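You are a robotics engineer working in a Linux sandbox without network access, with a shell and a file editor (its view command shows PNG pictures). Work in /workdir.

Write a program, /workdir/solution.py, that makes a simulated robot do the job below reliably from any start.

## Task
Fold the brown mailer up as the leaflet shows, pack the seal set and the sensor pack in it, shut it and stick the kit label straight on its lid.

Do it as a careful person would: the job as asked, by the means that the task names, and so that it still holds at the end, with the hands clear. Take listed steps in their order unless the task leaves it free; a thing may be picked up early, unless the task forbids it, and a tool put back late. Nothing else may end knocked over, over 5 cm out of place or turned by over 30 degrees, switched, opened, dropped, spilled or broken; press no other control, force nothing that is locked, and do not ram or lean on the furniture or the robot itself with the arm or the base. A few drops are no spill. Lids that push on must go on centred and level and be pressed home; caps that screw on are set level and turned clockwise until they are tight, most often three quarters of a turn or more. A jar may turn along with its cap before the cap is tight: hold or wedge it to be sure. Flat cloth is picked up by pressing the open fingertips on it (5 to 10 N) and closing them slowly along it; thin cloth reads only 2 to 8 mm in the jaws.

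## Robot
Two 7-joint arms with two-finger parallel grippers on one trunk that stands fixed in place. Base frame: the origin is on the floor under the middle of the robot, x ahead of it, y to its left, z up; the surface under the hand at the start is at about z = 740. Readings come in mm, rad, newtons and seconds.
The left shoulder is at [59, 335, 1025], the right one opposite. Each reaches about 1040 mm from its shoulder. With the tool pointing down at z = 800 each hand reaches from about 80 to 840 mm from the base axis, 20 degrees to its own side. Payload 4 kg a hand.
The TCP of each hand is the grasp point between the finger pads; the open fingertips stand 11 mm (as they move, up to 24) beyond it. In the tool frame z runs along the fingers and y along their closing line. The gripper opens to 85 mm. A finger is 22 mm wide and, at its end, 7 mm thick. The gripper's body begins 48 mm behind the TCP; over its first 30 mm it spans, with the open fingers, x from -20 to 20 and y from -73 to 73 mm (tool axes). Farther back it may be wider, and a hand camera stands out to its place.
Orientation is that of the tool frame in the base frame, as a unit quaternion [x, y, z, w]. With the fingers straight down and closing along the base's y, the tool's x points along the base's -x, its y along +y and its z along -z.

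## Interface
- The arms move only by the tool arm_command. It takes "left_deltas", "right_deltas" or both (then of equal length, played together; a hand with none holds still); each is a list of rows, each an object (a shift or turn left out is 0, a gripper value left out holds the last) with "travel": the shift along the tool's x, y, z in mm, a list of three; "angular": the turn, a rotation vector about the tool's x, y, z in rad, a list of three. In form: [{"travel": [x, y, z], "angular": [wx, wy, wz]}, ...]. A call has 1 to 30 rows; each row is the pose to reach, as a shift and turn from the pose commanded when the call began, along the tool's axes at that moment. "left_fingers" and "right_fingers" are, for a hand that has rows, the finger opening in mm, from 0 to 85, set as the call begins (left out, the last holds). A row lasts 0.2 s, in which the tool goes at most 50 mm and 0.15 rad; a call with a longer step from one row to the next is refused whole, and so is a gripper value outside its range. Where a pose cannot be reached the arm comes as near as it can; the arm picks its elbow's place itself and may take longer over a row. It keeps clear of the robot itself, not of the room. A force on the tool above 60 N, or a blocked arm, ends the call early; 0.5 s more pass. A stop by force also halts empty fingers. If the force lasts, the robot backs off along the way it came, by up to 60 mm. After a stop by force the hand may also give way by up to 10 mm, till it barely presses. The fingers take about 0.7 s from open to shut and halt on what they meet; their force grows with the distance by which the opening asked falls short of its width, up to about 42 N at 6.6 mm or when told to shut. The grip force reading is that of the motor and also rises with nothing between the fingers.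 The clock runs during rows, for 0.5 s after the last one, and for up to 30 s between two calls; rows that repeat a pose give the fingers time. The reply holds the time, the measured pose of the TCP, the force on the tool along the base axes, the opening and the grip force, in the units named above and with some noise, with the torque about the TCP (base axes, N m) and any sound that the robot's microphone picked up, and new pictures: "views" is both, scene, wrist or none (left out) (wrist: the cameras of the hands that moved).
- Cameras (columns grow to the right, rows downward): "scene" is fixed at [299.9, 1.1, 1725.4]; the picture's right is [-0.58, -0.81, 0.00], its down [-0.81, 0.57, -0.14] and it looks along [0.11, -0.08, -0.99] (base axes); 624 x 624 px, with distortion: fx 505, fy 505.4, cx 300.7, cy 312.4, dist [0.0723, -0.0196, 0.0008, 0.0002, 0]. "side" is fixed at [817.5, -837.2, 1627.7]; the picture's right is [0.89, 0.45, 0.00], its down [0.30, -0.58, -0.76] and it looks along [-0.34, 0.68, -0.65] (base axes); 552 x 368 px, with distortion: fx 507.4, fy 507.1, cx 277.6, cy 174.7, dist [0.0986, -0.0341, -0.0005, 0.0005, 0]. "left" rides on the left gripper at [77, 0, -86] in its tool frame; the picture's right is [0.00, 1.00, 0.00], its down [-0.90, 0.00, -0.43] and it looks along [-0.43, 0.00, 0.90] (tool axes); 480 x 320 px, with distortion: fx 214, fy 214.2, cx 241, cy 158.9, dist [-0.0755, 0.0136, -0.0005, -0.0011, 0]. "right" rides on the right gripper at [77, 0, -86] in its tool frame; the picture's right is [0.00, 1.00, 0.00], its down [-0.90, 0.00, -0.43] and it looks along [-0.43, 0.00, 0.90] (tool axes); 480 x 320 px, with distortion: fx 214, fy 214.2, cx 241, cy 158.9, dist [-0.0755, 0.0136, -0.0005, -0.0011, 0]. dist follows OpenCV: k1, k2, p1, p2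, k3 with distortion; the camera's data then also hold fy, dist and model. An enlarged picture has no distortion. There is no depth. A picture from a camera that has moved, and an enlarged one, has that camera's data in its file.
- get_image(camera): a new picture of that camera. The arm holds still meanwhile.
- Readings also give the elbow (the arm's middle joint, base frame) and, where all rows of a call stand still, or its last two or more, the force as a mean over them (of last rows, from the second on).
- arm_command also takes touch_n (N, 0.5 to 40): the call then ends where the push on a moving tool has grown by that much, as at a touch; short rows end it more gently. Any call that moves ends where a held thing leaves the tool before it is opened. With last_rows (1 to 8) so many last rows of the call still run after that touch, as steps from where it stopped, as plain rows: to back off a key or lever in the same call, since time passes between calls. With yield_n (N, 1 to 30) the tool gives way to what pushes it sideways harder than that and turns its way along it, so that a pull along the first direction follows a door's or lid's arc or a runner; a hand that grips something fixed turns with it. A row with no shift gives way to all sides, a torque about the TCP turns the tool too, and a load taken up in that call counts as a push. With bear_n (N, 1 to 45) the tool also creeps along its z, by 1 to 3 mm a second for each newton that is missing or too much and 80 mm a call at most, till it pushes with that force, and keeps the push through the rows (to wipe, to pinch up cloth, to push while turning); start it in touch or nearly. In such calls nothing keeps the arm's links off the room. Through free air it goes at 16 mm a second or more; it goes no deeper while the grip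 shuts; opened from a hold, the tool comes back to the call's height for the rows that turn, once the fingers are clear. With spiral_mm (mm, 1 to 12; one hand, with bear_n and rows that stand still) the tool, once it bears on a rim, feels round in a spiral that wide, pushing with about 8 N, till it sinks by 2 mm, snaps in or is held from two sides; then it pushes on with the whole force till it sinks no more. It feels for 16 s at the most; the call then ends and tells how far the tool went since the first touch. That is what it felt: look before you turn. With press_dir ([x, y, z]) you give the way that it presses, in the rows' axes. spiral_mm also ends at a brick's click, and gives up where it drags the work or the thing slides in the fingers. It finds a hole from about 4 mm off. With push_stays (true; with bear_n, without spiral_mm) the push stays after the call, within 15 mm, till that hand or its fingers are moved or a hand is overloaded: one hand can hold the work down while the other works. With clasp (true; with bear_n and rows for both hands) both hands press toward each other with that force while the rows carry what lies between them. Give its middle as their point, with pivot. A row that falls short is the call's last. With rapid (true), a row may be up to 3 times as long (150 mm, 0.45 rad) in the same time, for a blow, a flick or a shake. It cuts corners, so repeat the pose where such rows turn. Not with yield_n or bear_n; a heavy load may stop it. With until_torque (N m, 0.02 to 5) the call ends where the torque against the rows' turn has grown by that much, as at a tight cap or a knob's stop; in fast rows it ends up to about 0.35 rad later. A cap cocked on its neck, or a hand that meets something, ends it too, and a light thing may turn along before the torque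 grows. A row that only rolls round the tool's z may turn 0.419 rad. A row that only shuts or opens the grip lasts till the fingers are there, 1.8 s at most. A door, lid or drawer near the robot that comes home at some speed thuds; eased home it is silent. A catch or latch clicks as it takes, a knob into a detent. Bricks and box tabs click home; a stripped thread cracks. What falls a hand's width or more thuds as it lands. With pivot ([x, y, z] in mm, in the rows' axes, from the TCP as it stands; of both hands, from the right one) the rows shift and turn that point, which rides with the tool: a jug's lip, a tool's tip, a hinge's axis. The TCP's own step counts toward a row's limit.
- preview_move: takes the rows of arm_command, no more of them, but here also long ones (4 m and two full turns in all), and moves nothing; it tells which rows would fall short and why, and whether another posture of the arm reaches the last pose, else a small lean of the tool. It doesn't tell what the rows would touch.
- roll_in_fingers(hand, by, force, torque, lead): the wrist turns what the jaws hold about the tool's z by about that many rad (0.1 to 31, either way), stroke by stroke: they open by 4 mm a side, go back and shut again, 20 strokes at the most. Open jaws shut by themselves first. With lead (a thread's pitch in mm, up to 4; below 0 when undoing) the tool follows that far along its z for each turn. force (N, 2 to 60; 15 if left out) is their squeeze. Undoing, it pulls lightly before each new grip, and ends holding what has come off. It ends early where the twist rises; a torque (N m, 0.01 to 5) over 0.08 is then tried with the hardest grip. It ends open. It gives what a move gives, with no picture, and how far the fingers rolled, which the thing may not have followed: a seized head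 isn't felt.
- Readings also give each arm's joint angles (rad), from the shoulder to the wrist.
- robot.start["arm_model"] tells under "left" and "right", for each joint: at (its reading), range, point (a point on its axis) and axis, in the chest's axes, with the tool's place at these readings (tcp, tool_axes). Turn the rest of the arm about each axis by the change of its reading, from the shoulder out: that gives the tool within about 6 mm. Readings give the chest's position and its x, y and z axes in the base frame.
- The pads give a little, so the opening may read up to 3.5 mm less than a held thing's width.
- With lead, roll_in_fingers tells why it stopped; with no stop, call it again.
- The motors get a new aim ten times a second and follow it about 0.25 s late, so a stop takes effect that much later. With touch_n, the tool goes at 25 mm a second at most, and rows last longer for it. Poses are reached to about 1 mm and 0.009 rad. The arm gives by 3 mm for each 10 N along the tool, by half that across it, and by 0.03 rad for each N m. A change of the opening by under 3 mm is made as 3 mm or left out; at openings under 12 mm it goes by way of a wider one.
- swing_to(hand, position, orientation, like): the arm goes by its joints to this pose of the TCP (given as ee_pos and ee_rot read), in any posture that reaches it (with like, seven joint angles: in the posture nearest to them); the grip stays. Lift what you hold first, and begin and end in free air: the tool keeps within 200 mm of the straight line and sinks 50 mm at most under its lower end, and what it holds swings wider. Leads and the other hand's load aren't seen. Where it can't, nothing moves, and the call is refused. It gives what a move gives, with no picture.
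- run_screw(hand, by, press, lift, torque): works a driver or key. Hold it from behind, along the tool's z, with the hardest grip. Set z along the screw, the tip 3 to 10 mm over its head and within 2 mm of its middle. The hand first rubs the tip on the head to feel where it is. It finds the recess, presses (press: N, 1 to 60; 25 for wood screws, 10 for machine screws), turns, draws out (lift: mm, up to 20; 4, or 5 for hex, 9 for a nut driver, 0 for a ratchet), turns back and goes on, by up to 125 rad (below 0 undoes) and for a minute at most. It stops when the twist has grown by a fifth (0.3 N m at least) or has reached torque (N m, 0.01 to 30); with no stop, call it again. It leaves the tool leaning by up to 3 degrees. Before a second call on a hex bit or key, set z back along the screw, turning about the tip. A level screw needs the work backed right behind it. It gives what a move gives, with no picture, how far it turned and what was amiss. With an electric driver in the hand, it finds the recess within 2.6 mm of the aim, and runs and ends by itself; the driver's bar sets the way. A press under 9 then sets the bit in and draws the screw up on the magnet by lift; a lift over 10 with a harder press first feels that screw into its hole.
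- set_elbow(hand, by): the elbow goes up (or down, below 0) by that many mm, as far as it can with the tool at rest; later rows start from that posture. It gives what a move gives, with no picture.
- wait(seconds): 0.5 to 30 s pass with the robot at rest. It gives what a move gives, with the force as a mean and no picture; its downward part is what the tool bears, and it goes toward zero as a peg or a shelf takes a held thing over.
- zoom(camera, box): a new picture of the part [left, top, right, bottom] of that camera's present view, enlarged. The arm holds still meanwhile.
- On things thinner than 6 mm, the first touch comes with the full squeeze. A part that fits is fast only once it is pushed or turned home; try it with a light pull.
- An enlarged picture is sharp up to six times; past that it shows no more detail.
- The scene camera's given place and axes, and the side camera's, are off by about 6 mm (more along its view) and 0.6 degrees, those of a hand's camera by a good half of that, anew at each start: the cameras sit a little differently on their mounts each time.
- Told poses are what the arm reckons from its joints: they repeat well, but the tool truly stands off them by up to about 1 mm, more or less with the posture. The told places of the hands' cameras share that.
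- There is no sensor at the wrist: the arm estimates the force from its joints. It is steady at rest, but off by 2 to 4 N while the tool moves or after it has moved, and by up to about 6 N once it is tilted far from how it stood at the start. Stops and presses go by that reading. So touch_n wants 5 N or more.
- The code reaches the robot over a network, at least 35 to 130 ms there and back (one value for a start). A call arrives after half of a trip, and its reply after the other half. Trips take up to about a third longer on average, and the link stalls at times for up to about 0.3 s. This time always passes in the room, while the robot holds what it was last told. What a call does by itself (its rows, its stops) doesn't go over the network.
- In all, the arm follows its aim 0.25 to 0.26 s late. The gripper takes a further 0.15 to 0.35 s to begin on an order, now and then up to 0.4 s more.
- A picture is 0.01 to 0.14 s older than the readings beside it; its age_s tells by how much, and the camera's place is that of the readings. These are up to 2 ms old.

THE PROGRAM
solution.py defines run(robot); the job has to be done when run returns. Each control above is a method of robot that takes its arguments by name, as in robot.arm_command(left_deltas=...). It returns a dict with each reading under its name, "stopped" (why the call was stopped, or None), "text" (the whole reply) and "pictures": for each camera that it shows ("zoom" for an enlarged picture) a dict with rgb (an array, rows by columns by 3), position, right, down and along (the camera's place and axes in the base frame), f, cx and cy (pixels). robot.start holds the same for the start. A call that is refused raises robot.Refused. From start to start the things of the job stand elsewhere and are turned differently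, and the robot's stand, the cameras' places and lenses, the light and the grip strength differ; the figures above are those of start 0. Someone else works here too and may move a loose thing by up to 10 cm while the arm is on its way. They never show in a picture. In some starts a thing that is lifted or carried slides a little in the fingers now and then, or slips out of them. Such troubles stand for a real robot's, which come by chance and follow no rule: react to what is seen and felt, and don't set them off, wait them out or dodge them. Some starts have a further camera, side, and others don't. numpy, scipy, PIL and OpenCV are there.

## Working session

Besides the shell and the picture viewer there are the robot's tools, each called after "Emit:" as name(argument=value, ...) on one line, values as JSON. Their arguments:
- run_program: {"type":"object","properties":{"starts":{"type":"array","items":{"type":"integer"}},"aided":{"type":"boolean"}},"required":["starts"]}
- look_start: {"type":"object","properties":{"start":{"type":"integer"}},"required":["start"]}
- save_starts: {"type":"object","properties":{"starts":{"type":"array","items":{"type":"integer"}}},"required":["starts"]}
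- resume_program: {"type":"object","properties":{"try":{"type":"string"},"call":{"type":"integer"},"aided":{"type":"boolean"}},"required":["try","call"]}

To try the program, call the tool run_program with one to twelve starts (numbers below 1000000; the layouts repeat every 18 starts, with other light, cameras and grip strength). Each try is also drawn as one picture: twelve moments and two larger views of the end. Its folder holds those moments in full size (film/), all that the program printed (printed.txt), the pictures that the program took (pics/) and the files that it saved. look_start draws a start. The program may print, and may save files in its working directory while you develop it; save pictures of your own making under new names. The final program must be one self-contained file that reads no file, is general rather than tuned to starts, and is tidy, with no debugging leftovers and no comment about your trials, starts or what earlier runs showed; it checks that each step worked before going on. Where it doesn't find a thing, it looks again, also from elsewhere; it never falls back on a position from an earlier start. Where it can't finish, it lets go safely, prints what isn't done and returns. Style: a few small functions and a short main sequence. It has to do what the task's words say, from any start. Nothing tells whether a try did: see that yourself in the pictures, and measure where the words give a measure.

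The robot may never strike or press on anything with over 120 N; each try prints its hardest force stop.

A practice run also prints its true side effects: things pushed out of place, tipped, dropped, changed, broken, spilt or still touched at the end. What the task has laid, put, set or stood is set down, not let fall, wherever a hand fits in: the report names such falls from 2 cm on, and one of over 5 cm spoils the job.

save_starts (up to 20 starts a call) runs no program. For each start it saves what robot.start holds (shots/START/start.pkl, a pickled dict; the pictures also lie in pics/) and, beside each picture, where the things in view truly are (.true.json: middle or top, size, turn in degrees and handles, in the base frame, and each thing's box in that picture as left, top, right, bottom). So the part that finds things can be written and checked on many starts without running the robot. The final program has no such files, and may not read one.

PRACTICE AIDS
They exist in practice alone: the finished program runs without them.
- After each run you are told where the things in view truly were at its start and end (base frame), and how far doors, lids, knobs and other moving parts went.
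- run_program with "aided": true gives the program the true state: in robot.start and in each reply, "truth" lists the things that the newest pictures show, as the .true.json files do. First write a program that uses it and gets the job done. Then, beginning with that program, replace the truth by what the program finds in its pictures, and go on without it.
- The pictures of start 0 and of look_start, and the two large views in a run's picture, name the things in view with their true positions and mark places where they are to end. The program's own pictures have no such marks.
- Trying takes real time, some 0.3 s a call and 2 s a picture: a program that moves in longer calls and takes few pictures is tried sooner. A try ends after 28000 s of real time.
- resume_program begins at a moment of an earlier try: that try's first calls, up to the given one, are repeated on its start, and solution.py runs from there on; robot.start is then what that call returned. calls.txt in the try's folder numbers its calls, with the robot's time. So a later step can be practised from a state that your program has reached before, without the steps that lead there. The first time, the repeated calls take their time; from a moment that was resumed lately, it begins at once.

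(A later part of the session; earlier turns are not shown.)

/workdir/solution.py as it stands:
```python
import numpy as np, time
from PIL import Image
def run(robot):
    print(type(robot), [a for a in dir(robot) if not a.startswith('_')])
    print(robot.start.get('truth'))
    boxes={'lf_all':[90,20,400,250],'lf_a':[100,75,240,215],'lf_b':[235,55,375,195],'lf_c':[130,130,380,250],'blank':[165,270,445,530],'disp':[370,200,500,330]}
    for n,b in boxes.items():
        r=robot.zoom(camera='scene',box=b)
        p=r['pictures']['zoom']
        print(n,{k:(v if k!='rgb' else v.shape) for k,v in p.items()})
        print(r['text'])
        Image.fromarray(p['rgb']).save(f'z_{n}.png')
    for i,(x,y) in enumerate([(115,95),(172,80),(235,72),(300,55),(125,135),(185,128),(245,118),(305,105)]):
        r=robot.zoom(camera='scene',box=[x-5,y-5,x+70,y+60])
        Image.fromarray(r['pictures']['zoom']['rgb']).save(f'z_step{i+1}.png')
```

View /workdir/tmp/steps.png

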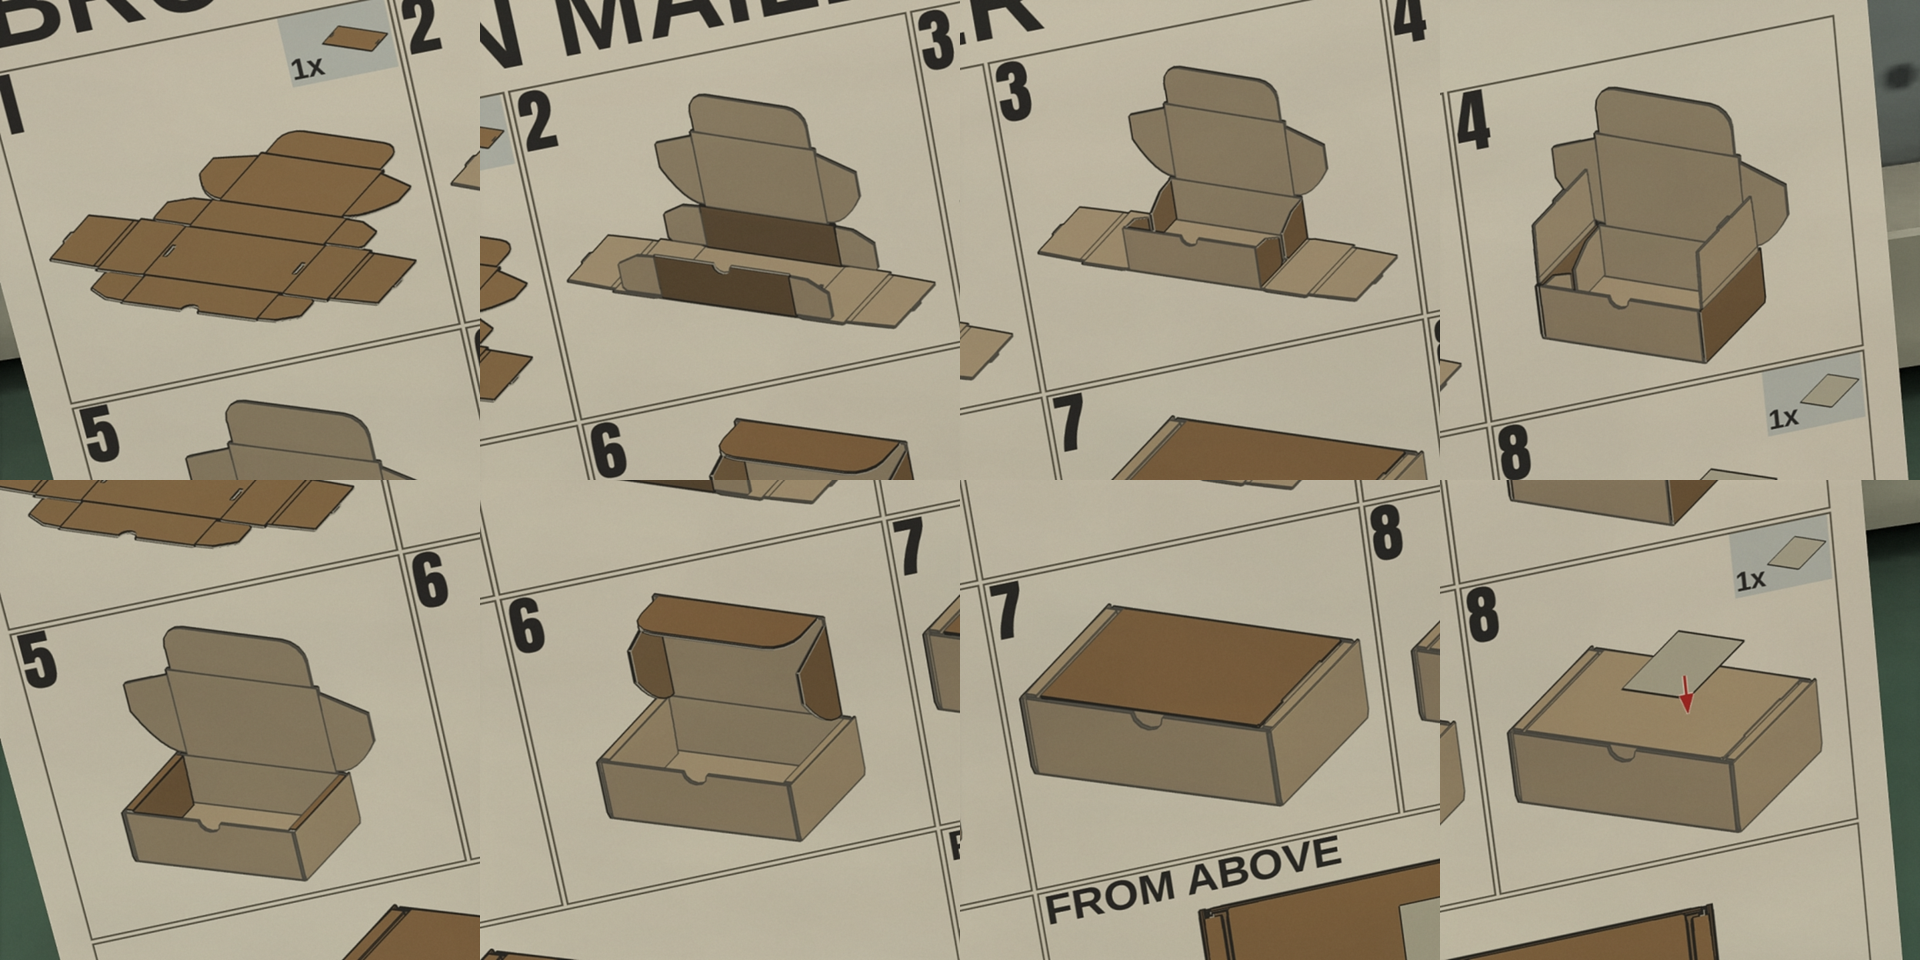

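View /workdir/tmp/o.png

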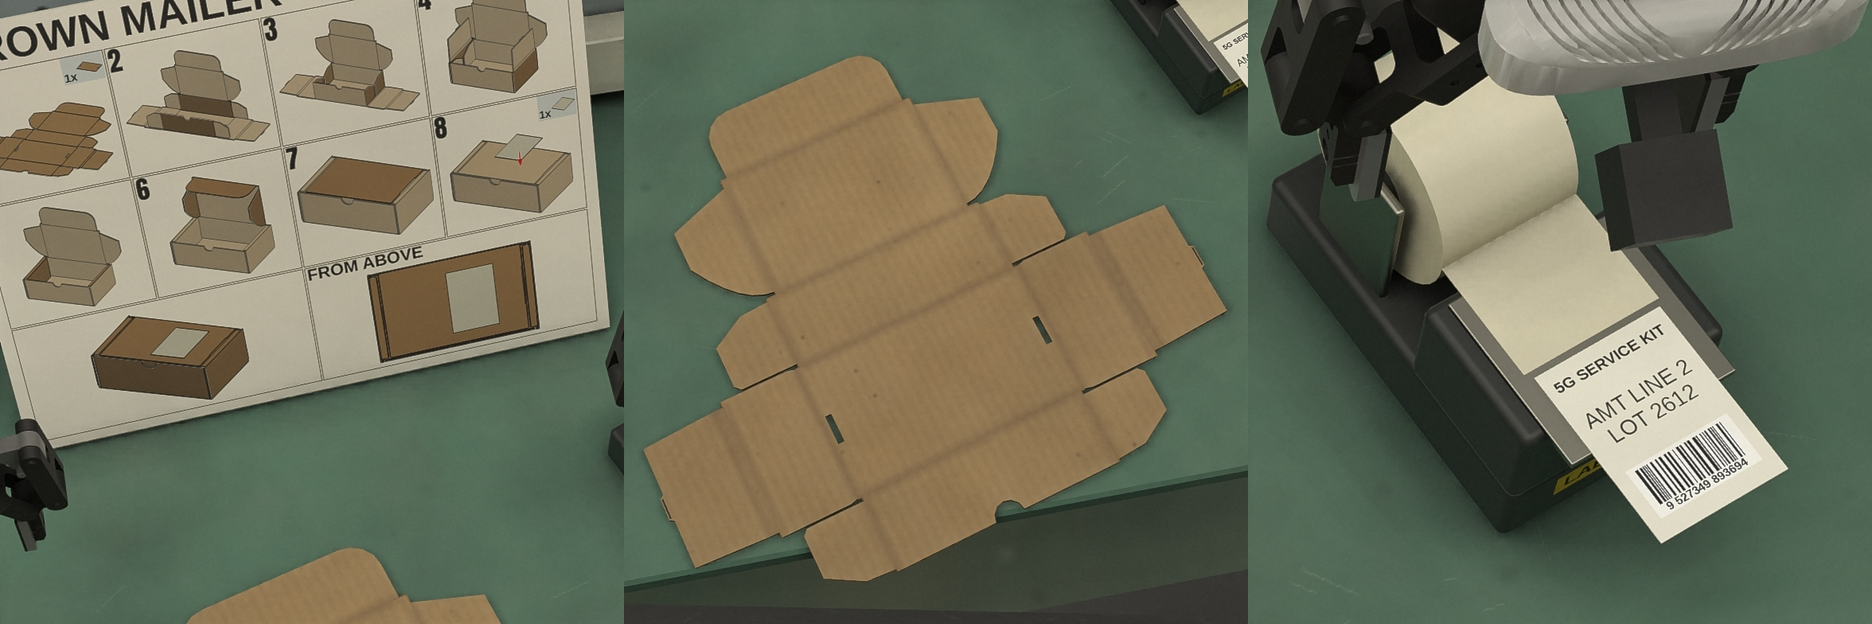

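```bash
cd /workdir; cat > tmp/geo.py <<'E'
import json,glob,pickle,numpy as np,collections
acc=collections.defaultdict(list)
for i in range(18):
    T={}
    for f in glob.glob(f'shots/{i}/pics/*.true.json'):
        for t in json.load(open(f))['things']: T[t['name']]=t
    m=T['brown mailer']; c=np.array(m['centre'][:2])
    # refine the yaw from the far parts
    a=np.radians(m['yaw'])
    R=np.array([[np.cos(a),np.sin(a)],[-np.sin(a),np.cos(a)]])
    for n,t in T.items():
        if 'pivot' in t:
            acc[n].append(np.r_[R@(np.array(t['centre'][:2])-c),R@(np.array(t['pivot'][:2])-c),R@np.array(t['axis'][:2]),R@(np.array(t['handles'][0][:2])-c) if 'handles' in t else [0,0],t['shut_open']])
        if n=='brown mailer inside': acc[n].append(R@(np.array(t['top'][:2])-c))
    if 'label dispenser' in T:
        d=T['label dispenser']; a=np.radians(d['yaw']);R=np.array([[np.cos(a),np.sin(a)],[-np.sin(a),np.cos(a)]])
        acc['label'].append(R@(np.array(T['kit label']['centre'][:2])-d['centre'][:2]))
    if 'leaflet' in T: print(i,T['leaflet'])
np.set_printoptions(precision=1,suppress=True,linewidth=200)
for n,v in sorted(acc.items()): print(n,len(v),np.mean(v,0))
E
python3 tmp/geo.py; python3 - <<'E'
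import pickle,numpy as np
for i in range(18):
    s=pickle.load(open(f'/workdir/shots/{i}/start.pkl','rb'))
    p=s['pictures']['scene']
    print(i,list(s['pictures']),p['position'],p['along'],p['f'],s['pictures']['left']['f'],s['pictures']['left']['rgb'].shape)
E
```

```text
1 {'name': 'leaflet', 'centre': [754.0, -1.0, 873.0], 'size': [420.0, 193.0, 265.0], 'yaw': -88.0, 'tilt': 0, 'foot_top_z': [740.0, 1005.0], 'box': [-10, 174, 200, 332]}
brown mailer back wall 16 [ 0.  80.2  0.1 51.6  1.   0.   0.   0.  90.   0. ]
brown mailer front wall 4 [ -0.1 -79.6  -0.2 -51.6  -1.   -0.    0.    0.   90.    0. ]
brown mailer inside 18 [0.1 4. ]
brown mailer left back ear 9 [-107.4   78.6  -84.7   80.8   -0.     1.  -124.2   74.8   90.     0. ]
brown mailer left front ear 5 [-107.2  -78.7  -84.6  -81.1   -0.     1.  -124.1  -75.2   90.     0. ]
brown mailer left inner wall 12 [-179.8    0.3 -151.9    0.2    0.     1.  -199.9    0.3   90.     0. ]
brown mailer left lid wing 11 [ -97.4  158.9  -76.7  156.9    0.     1.  -116.6  169.3   90.     0. ]
brown mailer left outer wall 8 [-116.9    0.2  -88.     0.2    0.     1.     0.     0.    90.     0. ]
brown mailer left wall top 11 [-148.7    0.3 -145.1    0.3    0.     1.     0.     0.    90.     0. ]
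brown mailer lid 14 [  0.2 158.5  -0.  108.7   1.    0.    0.    0.   90.    0. ]
brown mailer right back ear 16 [107.3  78.5  84.9  80.9   0.   -1.  124.3  74.8  90.    0. ]
brown mailer right front ear 6 [107.5 -77.9  85.1 -80.3   0.   -1.  124.7 -74.1  90.    0. ]
brown mailer right inner wall 16 [180.    0.1 152.3   0.1   0.   -1.  200.3   0.4  90.    0. ]
brown mailer right lid wing 16 [ 97.6 159.   76.9 156.9   0.   -1.  116.9 169.3  90.    0. ]
brown mailer right outer wall 14 [117.    0.1  88.3   0.    0.   -1.    0.    0.   90.    0. ]
brown mailer right wall top 14 [148.8   0.3 145.3   0.3   0.   -1.    0.    0.   90.    0. ]
brown mailer tuck flap 10 [  0.  233.2  -0.  208.3   1.    0.    0.2 250.2  90.    0. ]
label 15 [ -0.1 -85.1]
0 ['scene', 'right', 'left', 'side'] [2.9990e+02 1.1000e+00 1.7254e+03] [ 0.1135 -0.0809 -0.9902] 505.0 214.0 (320, 480, 3)
1 ['scene', 'right', 'left', 'side'] [ 188.3  166.5 1800.9] [ 0.1849 -0.1819 -0.9658] 521.1 214.0 (320, 480, 3)
2 ['scene', 'right', 'left', 'side'] [  53.7  186.8 2134.7] [ 0.2116 -0.129  -0.9688] 731.2 214.0 (320, 480, 3)
3 ['scene', 'right', 'left', 'side'] [ 140.2    9.5 1690.3] [ 0.2648 -0.2371 -0.9347] 638.5 214.0 (320, 480, 3)
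4 ['scene', 'right', 'left', 'side'] [ 288.8  164.7 1729.1] [ 0.2036 -0.1809 -0.9622] 570.9 214.0 (320, 480, 3)
5 ['scene', 'right', 'left', 'side'] [ 362.   -11.9 1830.5] [ 0.1619  0.0447 -0.9858] 438.9 214.0 (320, 480, 3)
6 ['scene', 'right', 'left', 'side'] [ 205.8   66.8 1790.1] [ 0.2299 -0.0815 -0.9698] 494.8 214.0 (320, 480, 3)
7 ['scene', 'right', 'left', 'side'] [ -70.6  -13.6 2026.9] [ 0.4126 -0.0775 -0.9076] 850.5 214.0 (320, 480, 3)
8 ['scene', 'right', 'left', 'side'] [ 263.3   48.  1750.2] [ 0.2025 -0.044  -0.9783] 523.8 214.0 (320, 480, 3)
9 ['scene', 'right', 'left', 'side'] [ -57.  -175.1 2107.2] [ 0.3829  0.0971 -0.9187] 850.5 214.0 (320, 480, 3)
10 ['scene', 'right', 'left', 'side'] [ 224.5 -136.  1727.8] [ 0.1884  0.0929 -0.9777] 609.5 214.0 (320, 480, 3)
11 ['scene', 'right', 'left', 'side'] [ 163.7   39.6 1716.2] [ 0.2694 -0.0642 -0.9609] 585.3 214.0 (320, 480, 3)
12 ['scene', 'right', 'left', 'side'] [ 273.7  -93.5 1760.5] [ 0.1361  0.0534 -0.9893] 538.2 214.0 (320, 480, 3)
13 ['scene', 'right', 'left', 'side'] [ 756.8 -131.7 1771.9] [-0.3967  0.1874 -0.8986] 582.1 214.0 (320, 480, 3)
14 ['scene', 'right', 'left', 'side'] [ 100.7 -202.8 1729. ] [ 0.2831  0.2239 -0.9326] 526.3 214.0 (320, 480, 3)
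15 ['scene', 'right', 'left', 'side'] [ 219.7   69.9 2121.8] [ 0.1591 -0.0879 -0.9833] 762.4 214.0 (320, 480, 3)
16 ['scene', 'right', 'left', 'side'] [ 325.8  164.  1826.1] [ 0.1738 -0.0516 -0.9834] 501.1 214.0 (320, 480, 3)
17 ['scene', 'right', 'left', 'side'] [ 115.4  161.5 1807. ] [ 0.2664 -0.1429 -0.9532] 556.0 214.0 (320, 480, 3)
```

View /workdir/runs/002_start7/film.png

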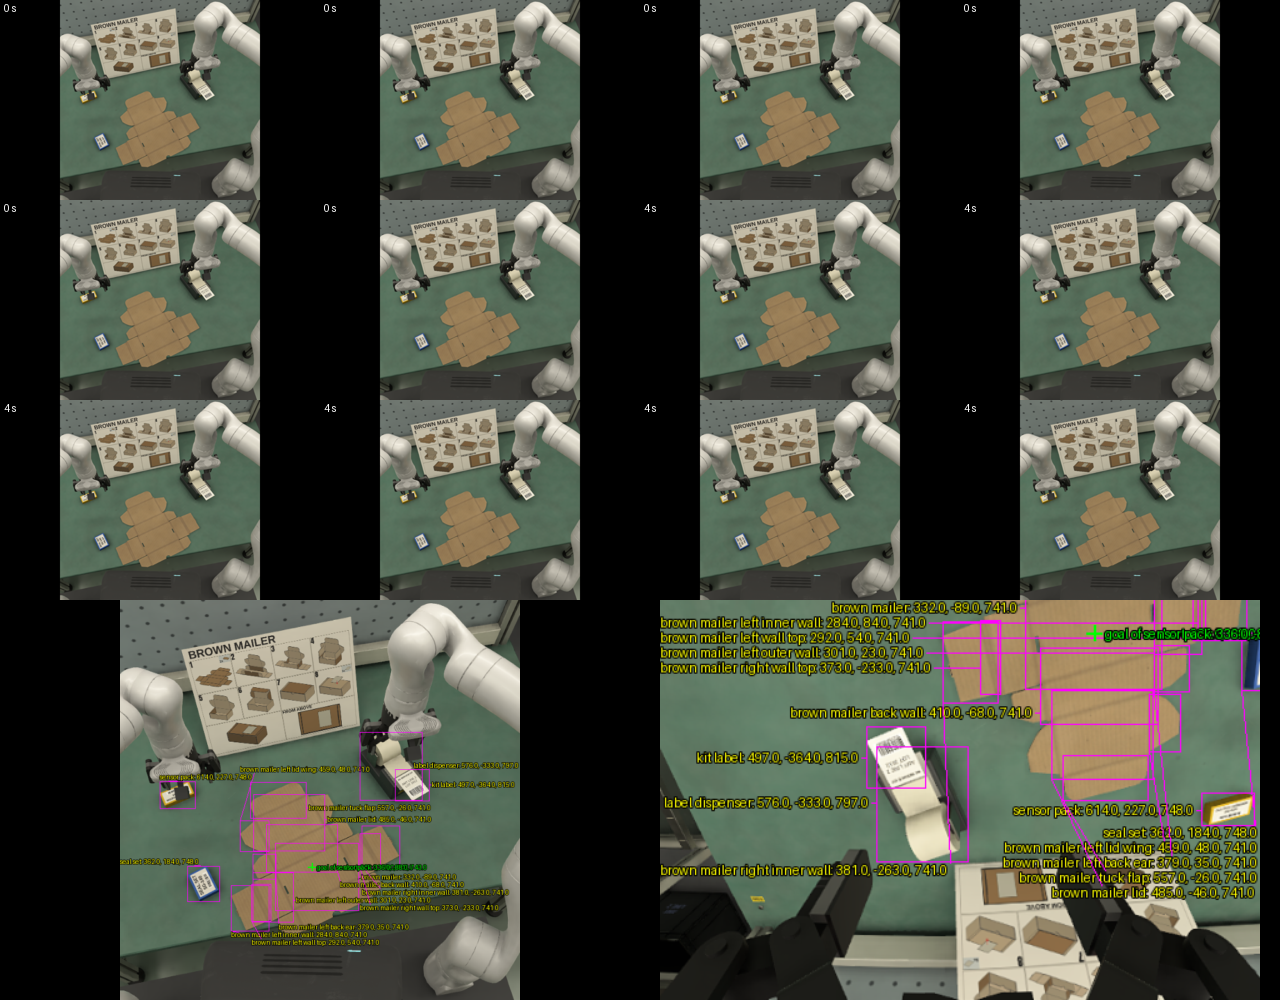

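```bash
cd /workdir; cat > tmp/rect.py <<'E'
import json,numpy as np,cv2
d='runs/002_start7/pics/005_zoom'
c=json.load(open(d+'.json')); im=cv2.imread(d+'.png')
a=np.radians(-74.2); o=np.array([332,-89,742.8]); U=np.array([np.cos(a),np.sin(a),0]); V=np.array([-np.sin(a),np.cos(a),0])
S=3
u,v=np.meshgrid(np.arange(-230*S,230*S)/S,np.arange(280*S,-130*S,-1)/S)
P=o+u[...,None]*U+v[...,None]*V-np.array(c['position'])
z=P@c['along']; x=c['f']*(P@c['right'])/z+c['cx']; y=c['f']*(P@c['down'])/z+c['cy']
r=cv2.remap(im,x.astype('f4'),y.astype('f4'),cv2.INTER_CUBIC)
for k in range(-200,201,50):
    cv2.line(r,((k+230)*S,0),((k+230)*S,20),(255,255,255));cv2.putText(r,str(k),((k+230)*S,35),0,.5,(255,255,255))
for k in range(-100,281,50):
    cv2.line(r,(0,(280-k)*S),(20,(280-k)*S),(255,255,255));cv2.putText(r,str(k),(22,(280-k)*S),0,.5,(255,255,255))
cv2.imwrite('tmp/rect.png',r)
b,g,rr=[r[...,i].astype(float) for i in range(3)]
m=((rr-g)>3).astype('u1')
cs,_=cv2.findContours(m,cv2.RETR_LIST,cv2.CHAIN_APPROX_NONE)
cs=sorted(cs,key=cv2.contourArea)[::-1][:3]
for cc in cs:
    p=cv2.approxPolyDP(cc,2.5,True)[:,0]
    print([(round(q[0]/S-230,1).item(),round(280-q[1]/S,1).item()) for q in p])
E
python3 tmp/rect.py
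```

```text
[(-204.7, 25.3), (-204.7, -7.7), (-207.7, -12.0), (-207.7, -26.3), (-204.7, -29.7), (-204.7, -63.7), (-146.0, -67.3), (-144.0, -71.3), (-126.3, -72.0), (-130.7, -77.3), (-131.0, -109.0), (-105.3, -123.7), (-86.3, -125.0), (-84.3, -127.0), (-12.3, -127.3), (-10.0, -126.7), (-8.3, -121.0), (-5.3, -118.0), (1.7, -116.3), (8.0, -119.3), (11.3, -126.0), (13.3, -127.0), (85.0, -127.0), (87.7, -125.0), (106.3, -124.0), (132.0, -109.3), (132.3, -78.7), (127.7, -72.7), (144.0, -72.7), (146.0, -71.7), (147.3, -68.3), (202.0, -66.0), (206.3, -64.7), (206.3, -30.7), (209.3, -27.0), (209.0, -12.3), (206.3, -9.0), (206.0, 24.7), (147.0, 28.3), (144.3, 32.7), (128.7, 33.0), (128.0, 34.0), (132.3, 39.7), (131.7, 70.0), (107.7, 84.0), (87.3, 85.3), (84.3, 88.3), (78.7, 89.3), (93.0, 94.7), (101.7, 101.0), (109.0, 108.7), (121.0, 125.3), (125.0, 133.0), (124.7, 162.0), (78.7, 179.7), (77.7, 185.7), (72.7, 188.0), (73.0, 213.0), (71.3, 222.0), (65.0, 230.7), (56.7, 235.0), (46.0, 236.3), (-50.0, 236.3), (-57.7, 234.7), (-63.3, 231.0), (-69.0, 223.3), (-70.7, 216.3), (-70.7, 189.0), (-71.7, 187.3), (-76.0, 186.0), (-76.7, 180.7), (-81.3, 178.0), (-120.3, 164.7), (-123.0, 161.7), (-123.0, 132.7), (-116.7, 121.7), (-106.0, 107.7), (-97.7, 99.7), (-91.7, 95.3), (-77.3, 90.0), (-83.3, 88.7), (-86.0, 86.0), (-106.7, 84.3), (-130.3, 70.3), (-130.7, 43.3), (-130.3, 39.3), (-126.7, 35.0), (-127.3, 34.0), (-143.7, 33.3), (-145.3, 29.3), (-202.7, 27.0)]
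[(-81.3, -8.7), (-78.3, -9.7), (-78.3, -28.3), (-79.7, -29.7), (-82.7, -28.0), (-82.7, -12.0)]
[(82.3, -9.0), (83.7, -10.0), (84.0, -28.3), (81.0, -30.3), (79.7, -29.0), (80.0, -10.7)]
```

View /workdir/tmp/rect.png

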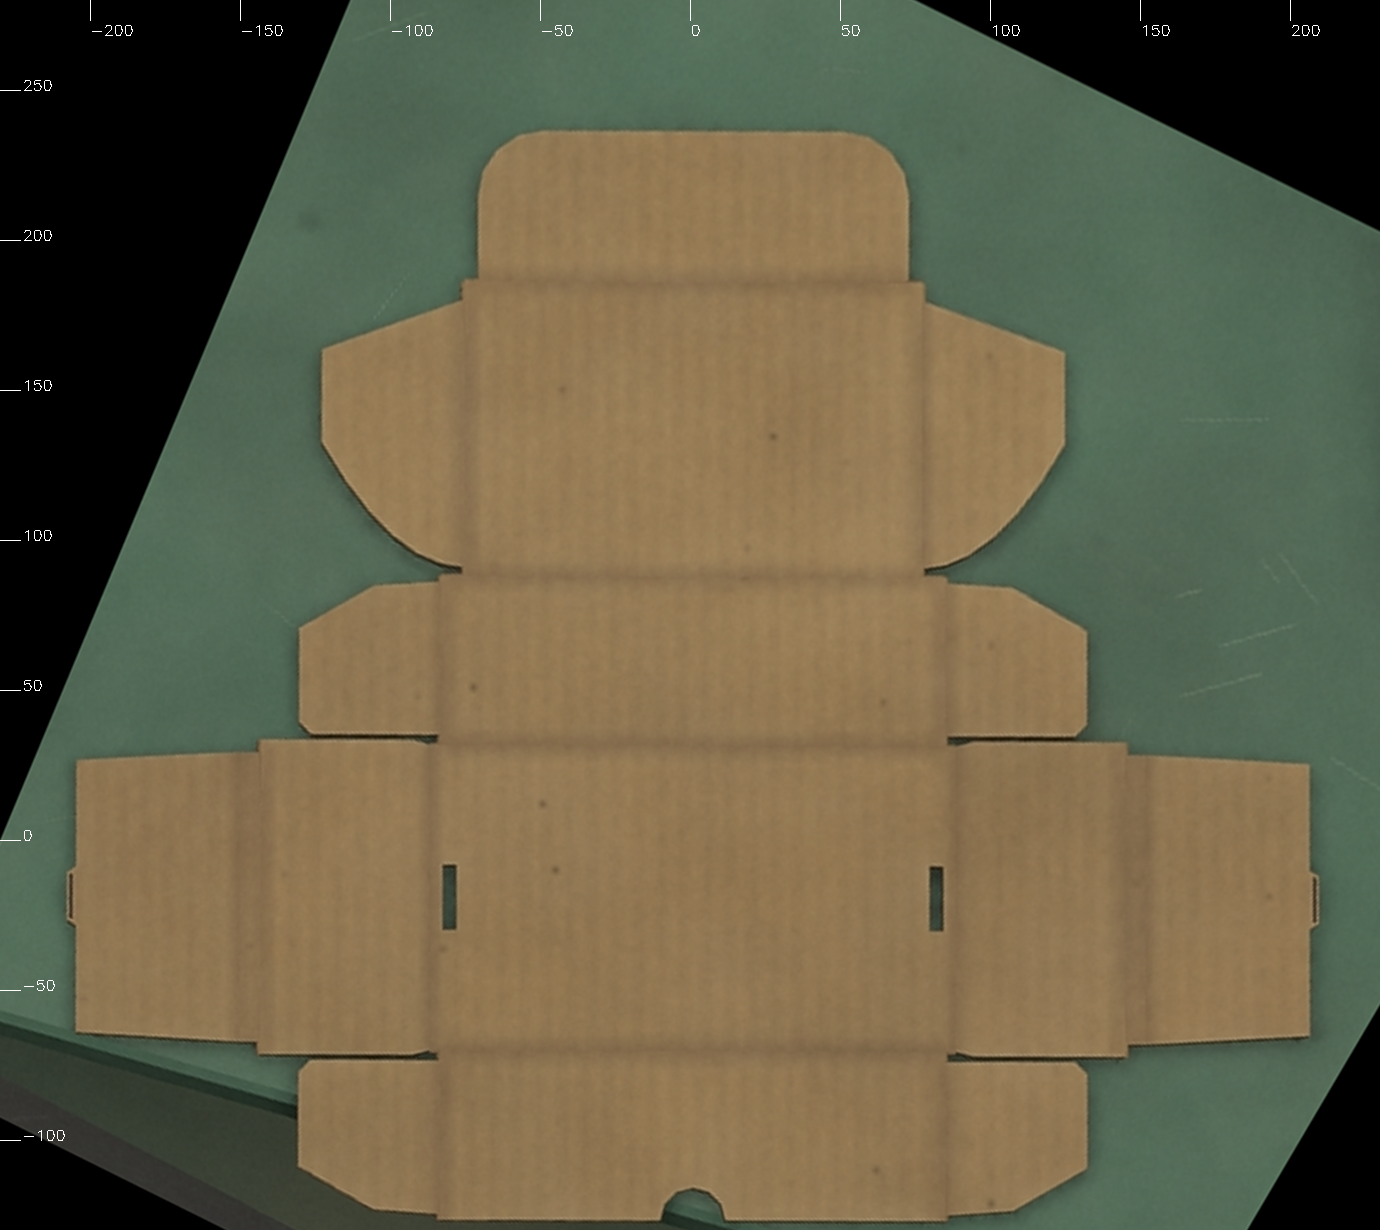

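```bash
mkdir -p /workdir/dev; cd /workdir/dev; cat > lib0.py <<'E'
import numpy as np, time, cv2
from PIL import Image
from scipy.spatial.transform import Rotation as Rot
np.set_printoptions(precision=1, suppress=True, linewidth=200)
def unit(v):
    v = np.array(v, float); return v / np.linalg.norm(v)
def reach(w):
    return 11 + np.sqrt(57.5**2 - (37 - (85 - w) / 2)**2) - 44
def axes(z, x):
    z = unit(z); x = np.array(x, float); x = unit(x - z * (x @ z))
    return np.column_stack([x, np.cross(z, x), z])
def rot(axis, deg):
    return Rot.from_rotvec(unit(axis) * np.radians(deg)).as_matrix()
SHORT = {'front wall':'F','back wall':'B','lid':'lid','tuck flap':'tuck','left front ear':'lfe','right front ear':'rfe','left back ear':'lbe','right back ear':'rbe',
 'left outer wall':'lO','left wall top':'lT','left inner wall':'lI','right outer wall':'rO','right wall top':'rT','right inner wall':'rI','left lid wing':'lW','right lid wing':'rW'}
class Rig:
    def __init__(s, robot):
        s.r = robot; s.last = robot.start; s.cmd = {}; s.open = {}; s.n = 0; s.t0 = time.time(); s.calls=0
        for h in ('left', 'right'):
            s.sync(h); s.open[h] = s.last[h + '_grip_width']
        s.o = np.zeros(3); s.B = np.eye(3); s.T = {}
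        s.note(robot.start)
    def note(s, r):
        for t in r.get('truth') or []: s.T[t['name']] = t
    def meas(s, h):
        return np.array(s.last[h + '_ee_pos'], float), Rot.from_quat(s.last[h + '_ee_rot']).as_matrix()
    def sync(s, h): s.cmd[h] = s.meas(h)
    def frame_from_truth(s):
        m = s.T['brown mailer']; a = m['yaw']
        s.o = np.array([*m['centre'][:2], 740.]); s.B = rot([0,0,1], a)
    def pose(s, tip, z=(0,0,-1), x=(0,-1,0), w=0, off=(0,0,0)):
        R = s.B @ axes(z, x)
        return s.o + s.B @ np.array(tip, float) - R @ (np.array([0,0,reach(w)]) + off), R
    def tip(s, h):
        p, R = s.meas(h); return s.B.T @ (p + R[:,2] * reach(s.last[h+'_grip_width']) - s.o)
    def rows(s, h, poses, step, turn):
        out = []; p0, R0 = s.cmd[h]
        for p, R in poses:
            rv = Rot.from_matrix(R0.T @ R).as_rotvec()
            n = int(np.ceil(max(np.linalg.norm(p - p0) / step, np.linalg.norm(rv) / turn, 1e-6)))
            out += [(p0 + (p - p0) * k / n, R0 @ Rot.from_rotvec(rv * k / n).as_matrix()) for k in range(1, n + 1)]
            p0, R0 = p, R
        return out
    def move(s, left=None, right=None, step=40, turn=0.14, lf=None, rf=None, quiet=False, **kw):
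        paths = {h: s.rows(h, P if isinstance(P, list) else [P], step, turn) for h, P in (('left', left), ('right', right)) if P is not None}
        fingers = {'left': lf, 'right': rf}
        for h in fingers:
            if fingers[h] is not None and h not in paths: paths[h] = [s.cmd[h]] * 4
        n = max(map(len, paths.values()))
        for h in paths: paths[h] += [paths[h][-1]] * (n - len(paths[h]))
        for i in range(0, n, 30):
            a = dict(kw)
            for h, P in paths.items():
                p0, R0 = s.cmd[h]
                a[h + '_deltas'] = [dict(travel=(R0.T @ (p - p0)).tolist(), angular=Rot.from_matrix(R0.T @ R).as_rotvec().tolist()) for p, R in P[i:i+30]]
                if fingers[h] is not None and i == 0: a[h + '_fingers'] = fingers[h]; s.open[h] = fingers[h]
            r = s.last = s.r.arm_command(**a); s.note(r)
            extra = [l for l in r['text'].split('\n') if not l.startswith(('t:', 'left_', 'right_', 'chest'))]
            if extra and not quiet: print('   !', ' | '.join(extra)[:400])
            for h, P in paths.items():
                s.cmd[h] = P[i:i+30][-1]
                e = np.linalg.norm(s.meas(h)[0] - s.cmd[h][0])
                if r['stopped'] or e > 12 or 'bear_n' in kw or 'yield_n' in kw:
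                    if not r['stopped'] and e > 12: print('   ! off', h, round(e, 1))
                    s.sync(h)
            if r['stopped']: break
        return r
    def state(s, name=''):
        r = s.last
        print(f"{name} t={r['t']:.0f} real={time.time()-s.t0:.0f}", *[f"{h[0].upper()} tip{s.tip(h)} F{s.B.T @ np.array(r[h+'_force'])} w{r[h+'_grip_width']:.0f}" for h in ('left','right')])
    def project(s, cam, P):
        d = np.array(P, float) - cam['position']; z = d @ cam['along']
        return np.array([cam['f'] * (d @ cam['right']) / z + cam['cx'], cam['f'] * (d @ cam['down']) / z + cam['cy']]), z
    def snap(s, name='', cam='scene', at=(0,30,30), size=230):
        if not hasattr(s, 'cams'): s.cams = {}
        if cam not in s.cams: s.cams[cam] = s.r.get_image(camera=cam)['pictures'][cam]
        c = s.cams[cam]; q, z = s.project(c, s.o + s.B @ np.array(at, float)); k = size * c['f'] / z
        H, W = c['rgb'].shape[:2]
        r = s.r.zoom(camera=cam, box=[int(max(0,q[0]-k)), int(max(0,q[1]-k)), int(min(W,q[0]+k)), int(min(H,q[1]+k))]); s.note(r)
        im = r['pictures']['zoom']['rgb'].copy(); cv2.putText(im, name, (5, 22), 0, 0.8, (255,255,0), 2)
        Image.fromarray(im).save(f's{s.n:02d}.jpg', quality=88); s.n += 1
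        T = r.get('truth') or []
        m = [t for t in T if t['name'] == 'brown mailer']
        ms = f"base{s.B.T @ (np.array(m[0]['centre']) - s.o)} yaw{m[0]['yaw']} tilt{m[0]['tilt']}" if m else ''
        print(f'  [{name}]', ms, ' '.join(f"{v}={t['now']:.0f}" for k, v in SHORT.items() for t in T if t['name'] == 'brown mailer ' + k and (abs(t['now']) > 0.5 or k=='front wall')))
E
cat > mk.sh <<'E'
#!/bin/bash
cat "$@" > /workdir/solution.py
E
chmod +x mk.sh
cat > sheet.py <<'E'
import sys,glob,os
from PIL import Image
d=sorted(glob.glob('/workdir/runs/*'),key=lambda p:int(os.path.basename(p).split('_')[0]))[-1]
a=sys.argv[1:]
if a and not a[0].lstrip('-').isdigit() : d=glob.glob('/workdir/runs/'+a.pop(0)+'*')[0]
fs=sorted(glob.glob(d+'/s*.jpg'))
if a: fs=[fs[int(i)] for i in a]
n=len(fs); cols=min(n,4 if n>6 else 3); rows=-(-n//cols); S=min(624,1600//cols)
W=Image.new('RGB',(cols*S,rows*S))
for j,f in enumerate(fs):
    im=Image.open(f); k=S/max(im.size); im=im.resize((int(im.size[0]*k),int(im.size[1]*k)),Image.LANCZOS); W.paste(im,((j%cols)*S,(j//cols)*S))
W.save('/workdir/tmp/sheet.png'); print(d,n)
E
cat > e1.py <<'E'
def run(robot):
    g = Rig(robot); g.frame_from_truth()
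    zl = rot([0,1,0], -25) @ [0,0,-1]   # left hand leans to -u
    L = lambda z: g.pose([-45, 25, z], z=zl, x=[-1,0,0])
    Rp = lambda v, z: g.pose([45, v, z], x=[0,-1,0])
    g.move(left=L(60), right=Rp(-130, 60), lf=0, rf=0); g.state('above')
    print(g.last['text'])
    g.move(left=L(15), right=Rp(-130, 15)); g.state('near')
    g.move(left=L(-5), step=2, touch_n=8); g.state('left touch')
    g.move(right=Rp(-130, -5), step=2, touch_n=5); g.state('right touch')
    g.snap('down'); g.snap('down', 'side')
    for z in (3, 1, 0.5, 0, -0.5, -1, -2, 0.6):
        g.move(right=Rp(-130, z)); g.state(f'z={z}')
    g.move(right=Rp(-113, 0.6), step=2, touch_n=5); g.state('edge')
    g.snap('edge')
E
./mk.sh lib0.py e1.py
```

```text
(no output)
```

Emit:
run_program(starts=[8], aided=true)

```text
start 8: the program ran to its end; ended at 18 s after 18 calls; force stops 0; side effects: sk box is still touched; sk box front is still touched; picture: runs/003_start8/film.png
truly, at the start (base frame, mm): brown mailer middle [366.0, 74.0, 741.0], turned -89.0 degrees; seal set middle [653.0, 215.0, 748.0], turned 74.0 degrees; brown mailer inside top [370.0, 74.0, 743.0], turned -89.0 degrees; sensor pack middle [493.0, 295.0, 748.0], turned -128.0 degrees; kit label middle [525.0, -258.0, 815.0], turned -95.0 degrees; label dispenser middle [610.0, -265.0, 797.0], turned -95.0 degrees; brown mailer right lid wing middle [526.0, -21.0, 741.0], turned to 0.0 degrees (shut 90.0, open 0.0); brown mailer right back ear middle [446.0, -32.0, 741.0], turned to 0.0 degrees (shut 90.0, open 0.0); brown mailer right inner wall middle [368.0, -106.0, 741.0], turned to -0.0 degrees (shut 90.0, open 0.0); brown mailer left lid wing middle [523.0, 174.0, 741.0], turned to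 0.0 degrees (shut 90.0, open 0.0); brown mailer right wall top middle [368.0, -75.0, 741.0], turned to -0.0 degrees (shut 90.0, open 0.0); brown mailer left inner wall middle [363.0, 254.0, 741.0], turned to -0.0 degrees (shut 90.0, open 0.0); brown mailer left back ear middle [443.0, 183.0, 741.0], turned to 0.0 degrees (shut 90.0, open 0.0); brown mailer right outer wall middle [367.0, -43.0, 741.0], turned to -0.0 degrees (shut 90.0, open 0.0); brown mailer left wall top middle [364.0, 223.0, 741.0], turned to -0.0 degrees (shut 90.0, open 0.0); brown mailer lid middle [524.0, 76.0, 741.0], turned to -0.0 degrees (shut 90.0, open 0.0)
truly, at the end (base frame, mm): brown mailer middle [371.0, 74.0, 741.0], turned -88.0 degrees; seal set middle [653.0, 215.0, 748.0], turned 74.0 degrees; brown mailer inside top [375.0, 75.0, 743.0], turned -88.0 degrees; sensor pack middle [493.0, 295.0, 748.0], turned -128.0 degrees; kit label middle [525.0, -258.0, 815.0], turned -95.0 degrees; brown mailer front wall middle [292.0, 71.0, 742.0], turned to 0.0 degrees (shut 90.0, open 0.0); brown mailer left outer wall middle [366.0, 191.0, 742.0], turned to 0.0 degrees (shut 90.0, open 0.0); brown mailer right front ear middle [297.0, -36.0, 742.0], turned to 0.0 degrees (shut 90.0, open 0.0); brown mailer left back ear middle [445.0, 185.0, 742.0], turned to 0.0 degrees (shut 90.0, open 0.0); brown mailer back wall middle [451.0, 78.0, 742.0], turned to 0.0 degrees (shut 90.0, open 0.0); brown mailer left wall top middle [365.0, 223.0, 742.0], turned to -0.0 degrees (shut 90.0, open 0.0); brown mailer left front ear middle [288.0, 178.0, 742.0], turned to 0.0 degrees (shut 90.0, open 0.0); brown mailer left inner wall middle [364.0, 254.0, 742.0], turned to -0.0 degrees (shut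 90.0, open 0.0); brown mailer right outer wall middle [376.0, -43.0, 742.0], turned to 0.0 degrees (shut 90.0, open 0.0); brown mailer left lid wing middle [526.0, 179.0, 742.0], turned to 0.0 degrees (shut 90.0, open 0.0); brown mailer lid middle [529.0, 81.0, 742.0], turned to 0.0 degrees (shut 90.0, open 0.0)
truly, parts that move: brown mailer right lid wing turns from 90 (shut) to 0 (open) degrees: 0 at the start, 0 to 0 on the way, 0 at the end; brown mailer right back ear turns from 90 (shut) to 0 (open) degrees: 0 at the start, 0 to 0 on the way, 0 at the end; brown mailer right inner wall turns from 90 (shut) to 0 (open) degrees: -0 at the start, -0 to -0 on the way, -0 at the end; brown mailer left lid wing turns from 90 (shut) to 0 (open) degrees: 0 at the start, 0 to 0 on the way, 0 at the end; brown mailer right wall top turns from 90 (shut) to 0 (open) degrees: -0 at the start, -0 to -0 on the way, -0 at the end; brown mailer left inner wall turns from 90 (shut) to 0 (open) degrees: -0 at the start, -0 to -0 on the way, -0 at the end; brown mailer left back ear turns from 90 (shut) to 0 (open) degrees: 0 at the start, 0 to 0 on the way, 0 at the end; brown mailer right outer wall turns from 90 (shut) to 0 (open) degrees: -0 at the start, -0 to -0 on the way, 0 at the end
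 -2.618] | right joints allow a turn about the tool's z of: [4.887, -2.094]
near t=4 real=2 L tip[-45.6  24.7  14.6] F[ 0.8 -0.5 -0.1] w0 R tip[  45.  -130.2   15.3] F[-0.6  0.5 -0.7] w0
   ! left joints allow a turn about the tool's z of: [6.109, -2.618] | stopped in row 7 (left hand): the force on the tool changed by as much as was asked; the commanded pose now lies on the row's line, as far along as the tool got
left touch t=6 real=3 L tip[-45.8  25.2   7.2] F[ 1.1 -1.2  1.3] w0 R tip[  45.  -130.3   15.2] F[-0.5  0.6 -0.8] w0
   ! right joints allow a turn about the tool's z of: [4.887, -2.094]
right touch t=9 real=6 L tip[-45.6  25.1   7.2] F[ 1.4 -1.4  1.1] w0 R tip[  44.9 -129.8   -5. ] F[0.2 1.3 1. ] w0
  [down] base[0. 0. 1.] yaw-89.0 tilt0 F=-0
  [down] base[0. 0. 1.] yaw-89.0 tilt0 F=-0
   ! right joints allow a turn about the tool's z of: [4.887, -2.094]
z=3 t=10 real=11 L tip[-45.6  25.1   7.2] F[ 1.5 -1.5  1.1] w0 R tip[  44.6 -129.8    2.7] F[ 0.   0.7 -1. ] w0
   ! right joints allow a turn about the tool's z of: [4.887, -2.094]
z=1 t=11 real=12 L tip[-45.6  25.1   7.2] F[ 1.7 -1.5  1.3] w0 R tip[  44.6 -130.1    0.9] F[-0.5  0.4 -0.4] w0
   ! right joints allow a turn about the tool's z of: [4.887, -2.094]
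z=0.5 t=12 real=12 L tip[-45.6  25.1   7.2] F[ 1.7 -1.6  1.2] w0 R tip[  44.6 -130.1    1.1] F[-0.4  0.4 -0.4] w0
   ! right joints allow a turn about the tool's z of: [4.887, -2.094]
z=0 t=12 real=13 L tip[-45.6  25.1   7.2] F[ 1.7 -1.4  1. ] w0 R tip[  44.2 -129.9    0.1] F[-0.4  0.5 -0.1] w0
   ! right joints allow a turn about the tool's z of: [4.887, -2.094]
z=-0.5 t=13 real=14 L tip[-45.6  25.1   7.2] F[ 1.7 -1.6  1.1] w0 R tip[  44.2 -129.9    0.2] F[-0.5  0.5 -0.1] w0
   ! right joints allow a turn about the tool's z of: [4.887, -2.094]
z=-1 t=14 real=15 L tip[-45.6  25.1   7.2] F[ 1.3 -1.4  1.2] w0 R tip[  44.4 -130.    -0.8] F[-0.1  0.4 -0.1] w0
   ! right joints allow a turn about the tool's z of: [4.887, -2.094]
z=-2 t=15 real=16 L tip[-45.6  25.1   7.3] F[ 1.4 -1.5  1.2] w0 R tip[  44.5 -130.2   -1.9] F[0.  0.4 0. ] w0
   ! right joints allow a turn about the tool's z of: [4.887, -2.094]
z=0.6 t=15 real=17 L tip[-45.6  25.1   7.2] F[ 1.6 -1.4  1.1] w0 R tip[  44.7 -130.3    0.6] F[-0.3  0.5 -0.2] w0
   ! right joints allow a turn about the tool's z of: [5.236, -2.094]
edge t=18 real=19 L tip[-45.7  25.1   7.3] F[ 0.8 -1.1  1.2] w0 R tip[  44.9 -113.4    1.1] F[-0.  -1.3  0.6] w0
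  [edge] base[0.1 5.  1. ] yaw-88.0 tilt0 F=0
```

```bash
cd /workdir/dev; python3 sheet.py; head -30 ../runs/003_start8/printed.txt | cut -c1-300
```

```text
/workdir/runs/003_start8 3
   ! left joints allow a turn about the tool's z of: [6.109, -2.443] | right joints allow a turn about the tool's z of: [5.411, -2.094]
above t=3 real=2 L tip[-45.2  24.7  59. ] F[ 0.8 -0.3  0.7] w0 R tip[  44.9 -130.5   60. ] F[ 1.   0.1 -0.3] w0
t: 3.0
left_ee_pos: [389.7, 129.8, 821.0]
left_ee_rot: [0.685, 0.696, -0.15, 0.153]
left_force: [-0.3, -0.8, 0.7]
left_ft_torque: [0.14, 0.04, 0.02]
left_grip_width: 0.0
left_grip_force: 25.7
left_joint angles: [0.463, 0.531, 0.34, 2.22, -1.133, 0.665, -0.756]
left_elbow: [255.0, 239.0, 1386.9]
right_ee_pos: [236.4, 26.8, 824.2]
right_ee_rot: [-0.007, 1.0, 0.0, -0.001]
right_force: [0.1, -1.0, -0.3]
right_ft_torque: [0.11, -0.01, -0.13]
right_grip_width: 0.0
right_grip_force: 18.9
right_joint angles: [0.695, 0.62, -0.592, 1.963, 0.515, 0.712, 1.557]
right_elbow: [248.9, -181.1, 1370.0]
left joints allow a turn about the tool's z of: [6.109, -2.443]
right joints allow a turn about the tool's z of: [5.411, -2.094]
chest position: [-0.1, -0.2, 1024.8]
chest axes: [[1.0, 0.0, 0.0], [0.0, 1.0, 0.0], [0.0, 0.0, 1.0]]
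   ! left joints allow a turn about the tool's z of: [6.109, -2.618] | right joints allow a turn about the tool's z of: [4.887, -2.094]
near t=4 real=2 L tip[-45.6  24.7  14.6] F[ 0.8 -0.5 -0.1] w0 R tip[  45.  -130.2   15.3] F[-0.6  0.5 -0.7] w0
   ! left joints allow a turn about the tool's z of: [6.109, -2.618] | stopped in row 7 (left hand): the force on the tool changed by as much as was asked; the commanded pose now lies on the row's line, as far along as the tool got
left touch t=6 real=3 L tip[-45.8  25.2   7.2] F[ 1.1 -1.2  1.3] w0 R tip[  45.  -130.3   15.2] F[-0.5  0.6 -0.8] w0
   ! right joints allow a turn about the tool's z of: [4.887, -2.094]
right touch t=9 real=6 L tip[-45.6  25.1   7.2] F[ 1.4 -1.4  1.1] w0 R tip[  44.9 -129.8   -5. ] F[0.2 1.3 1. ] w0
  [down] base[0. 0. 1.] yaw-89.0 tilt0 F=-0
```

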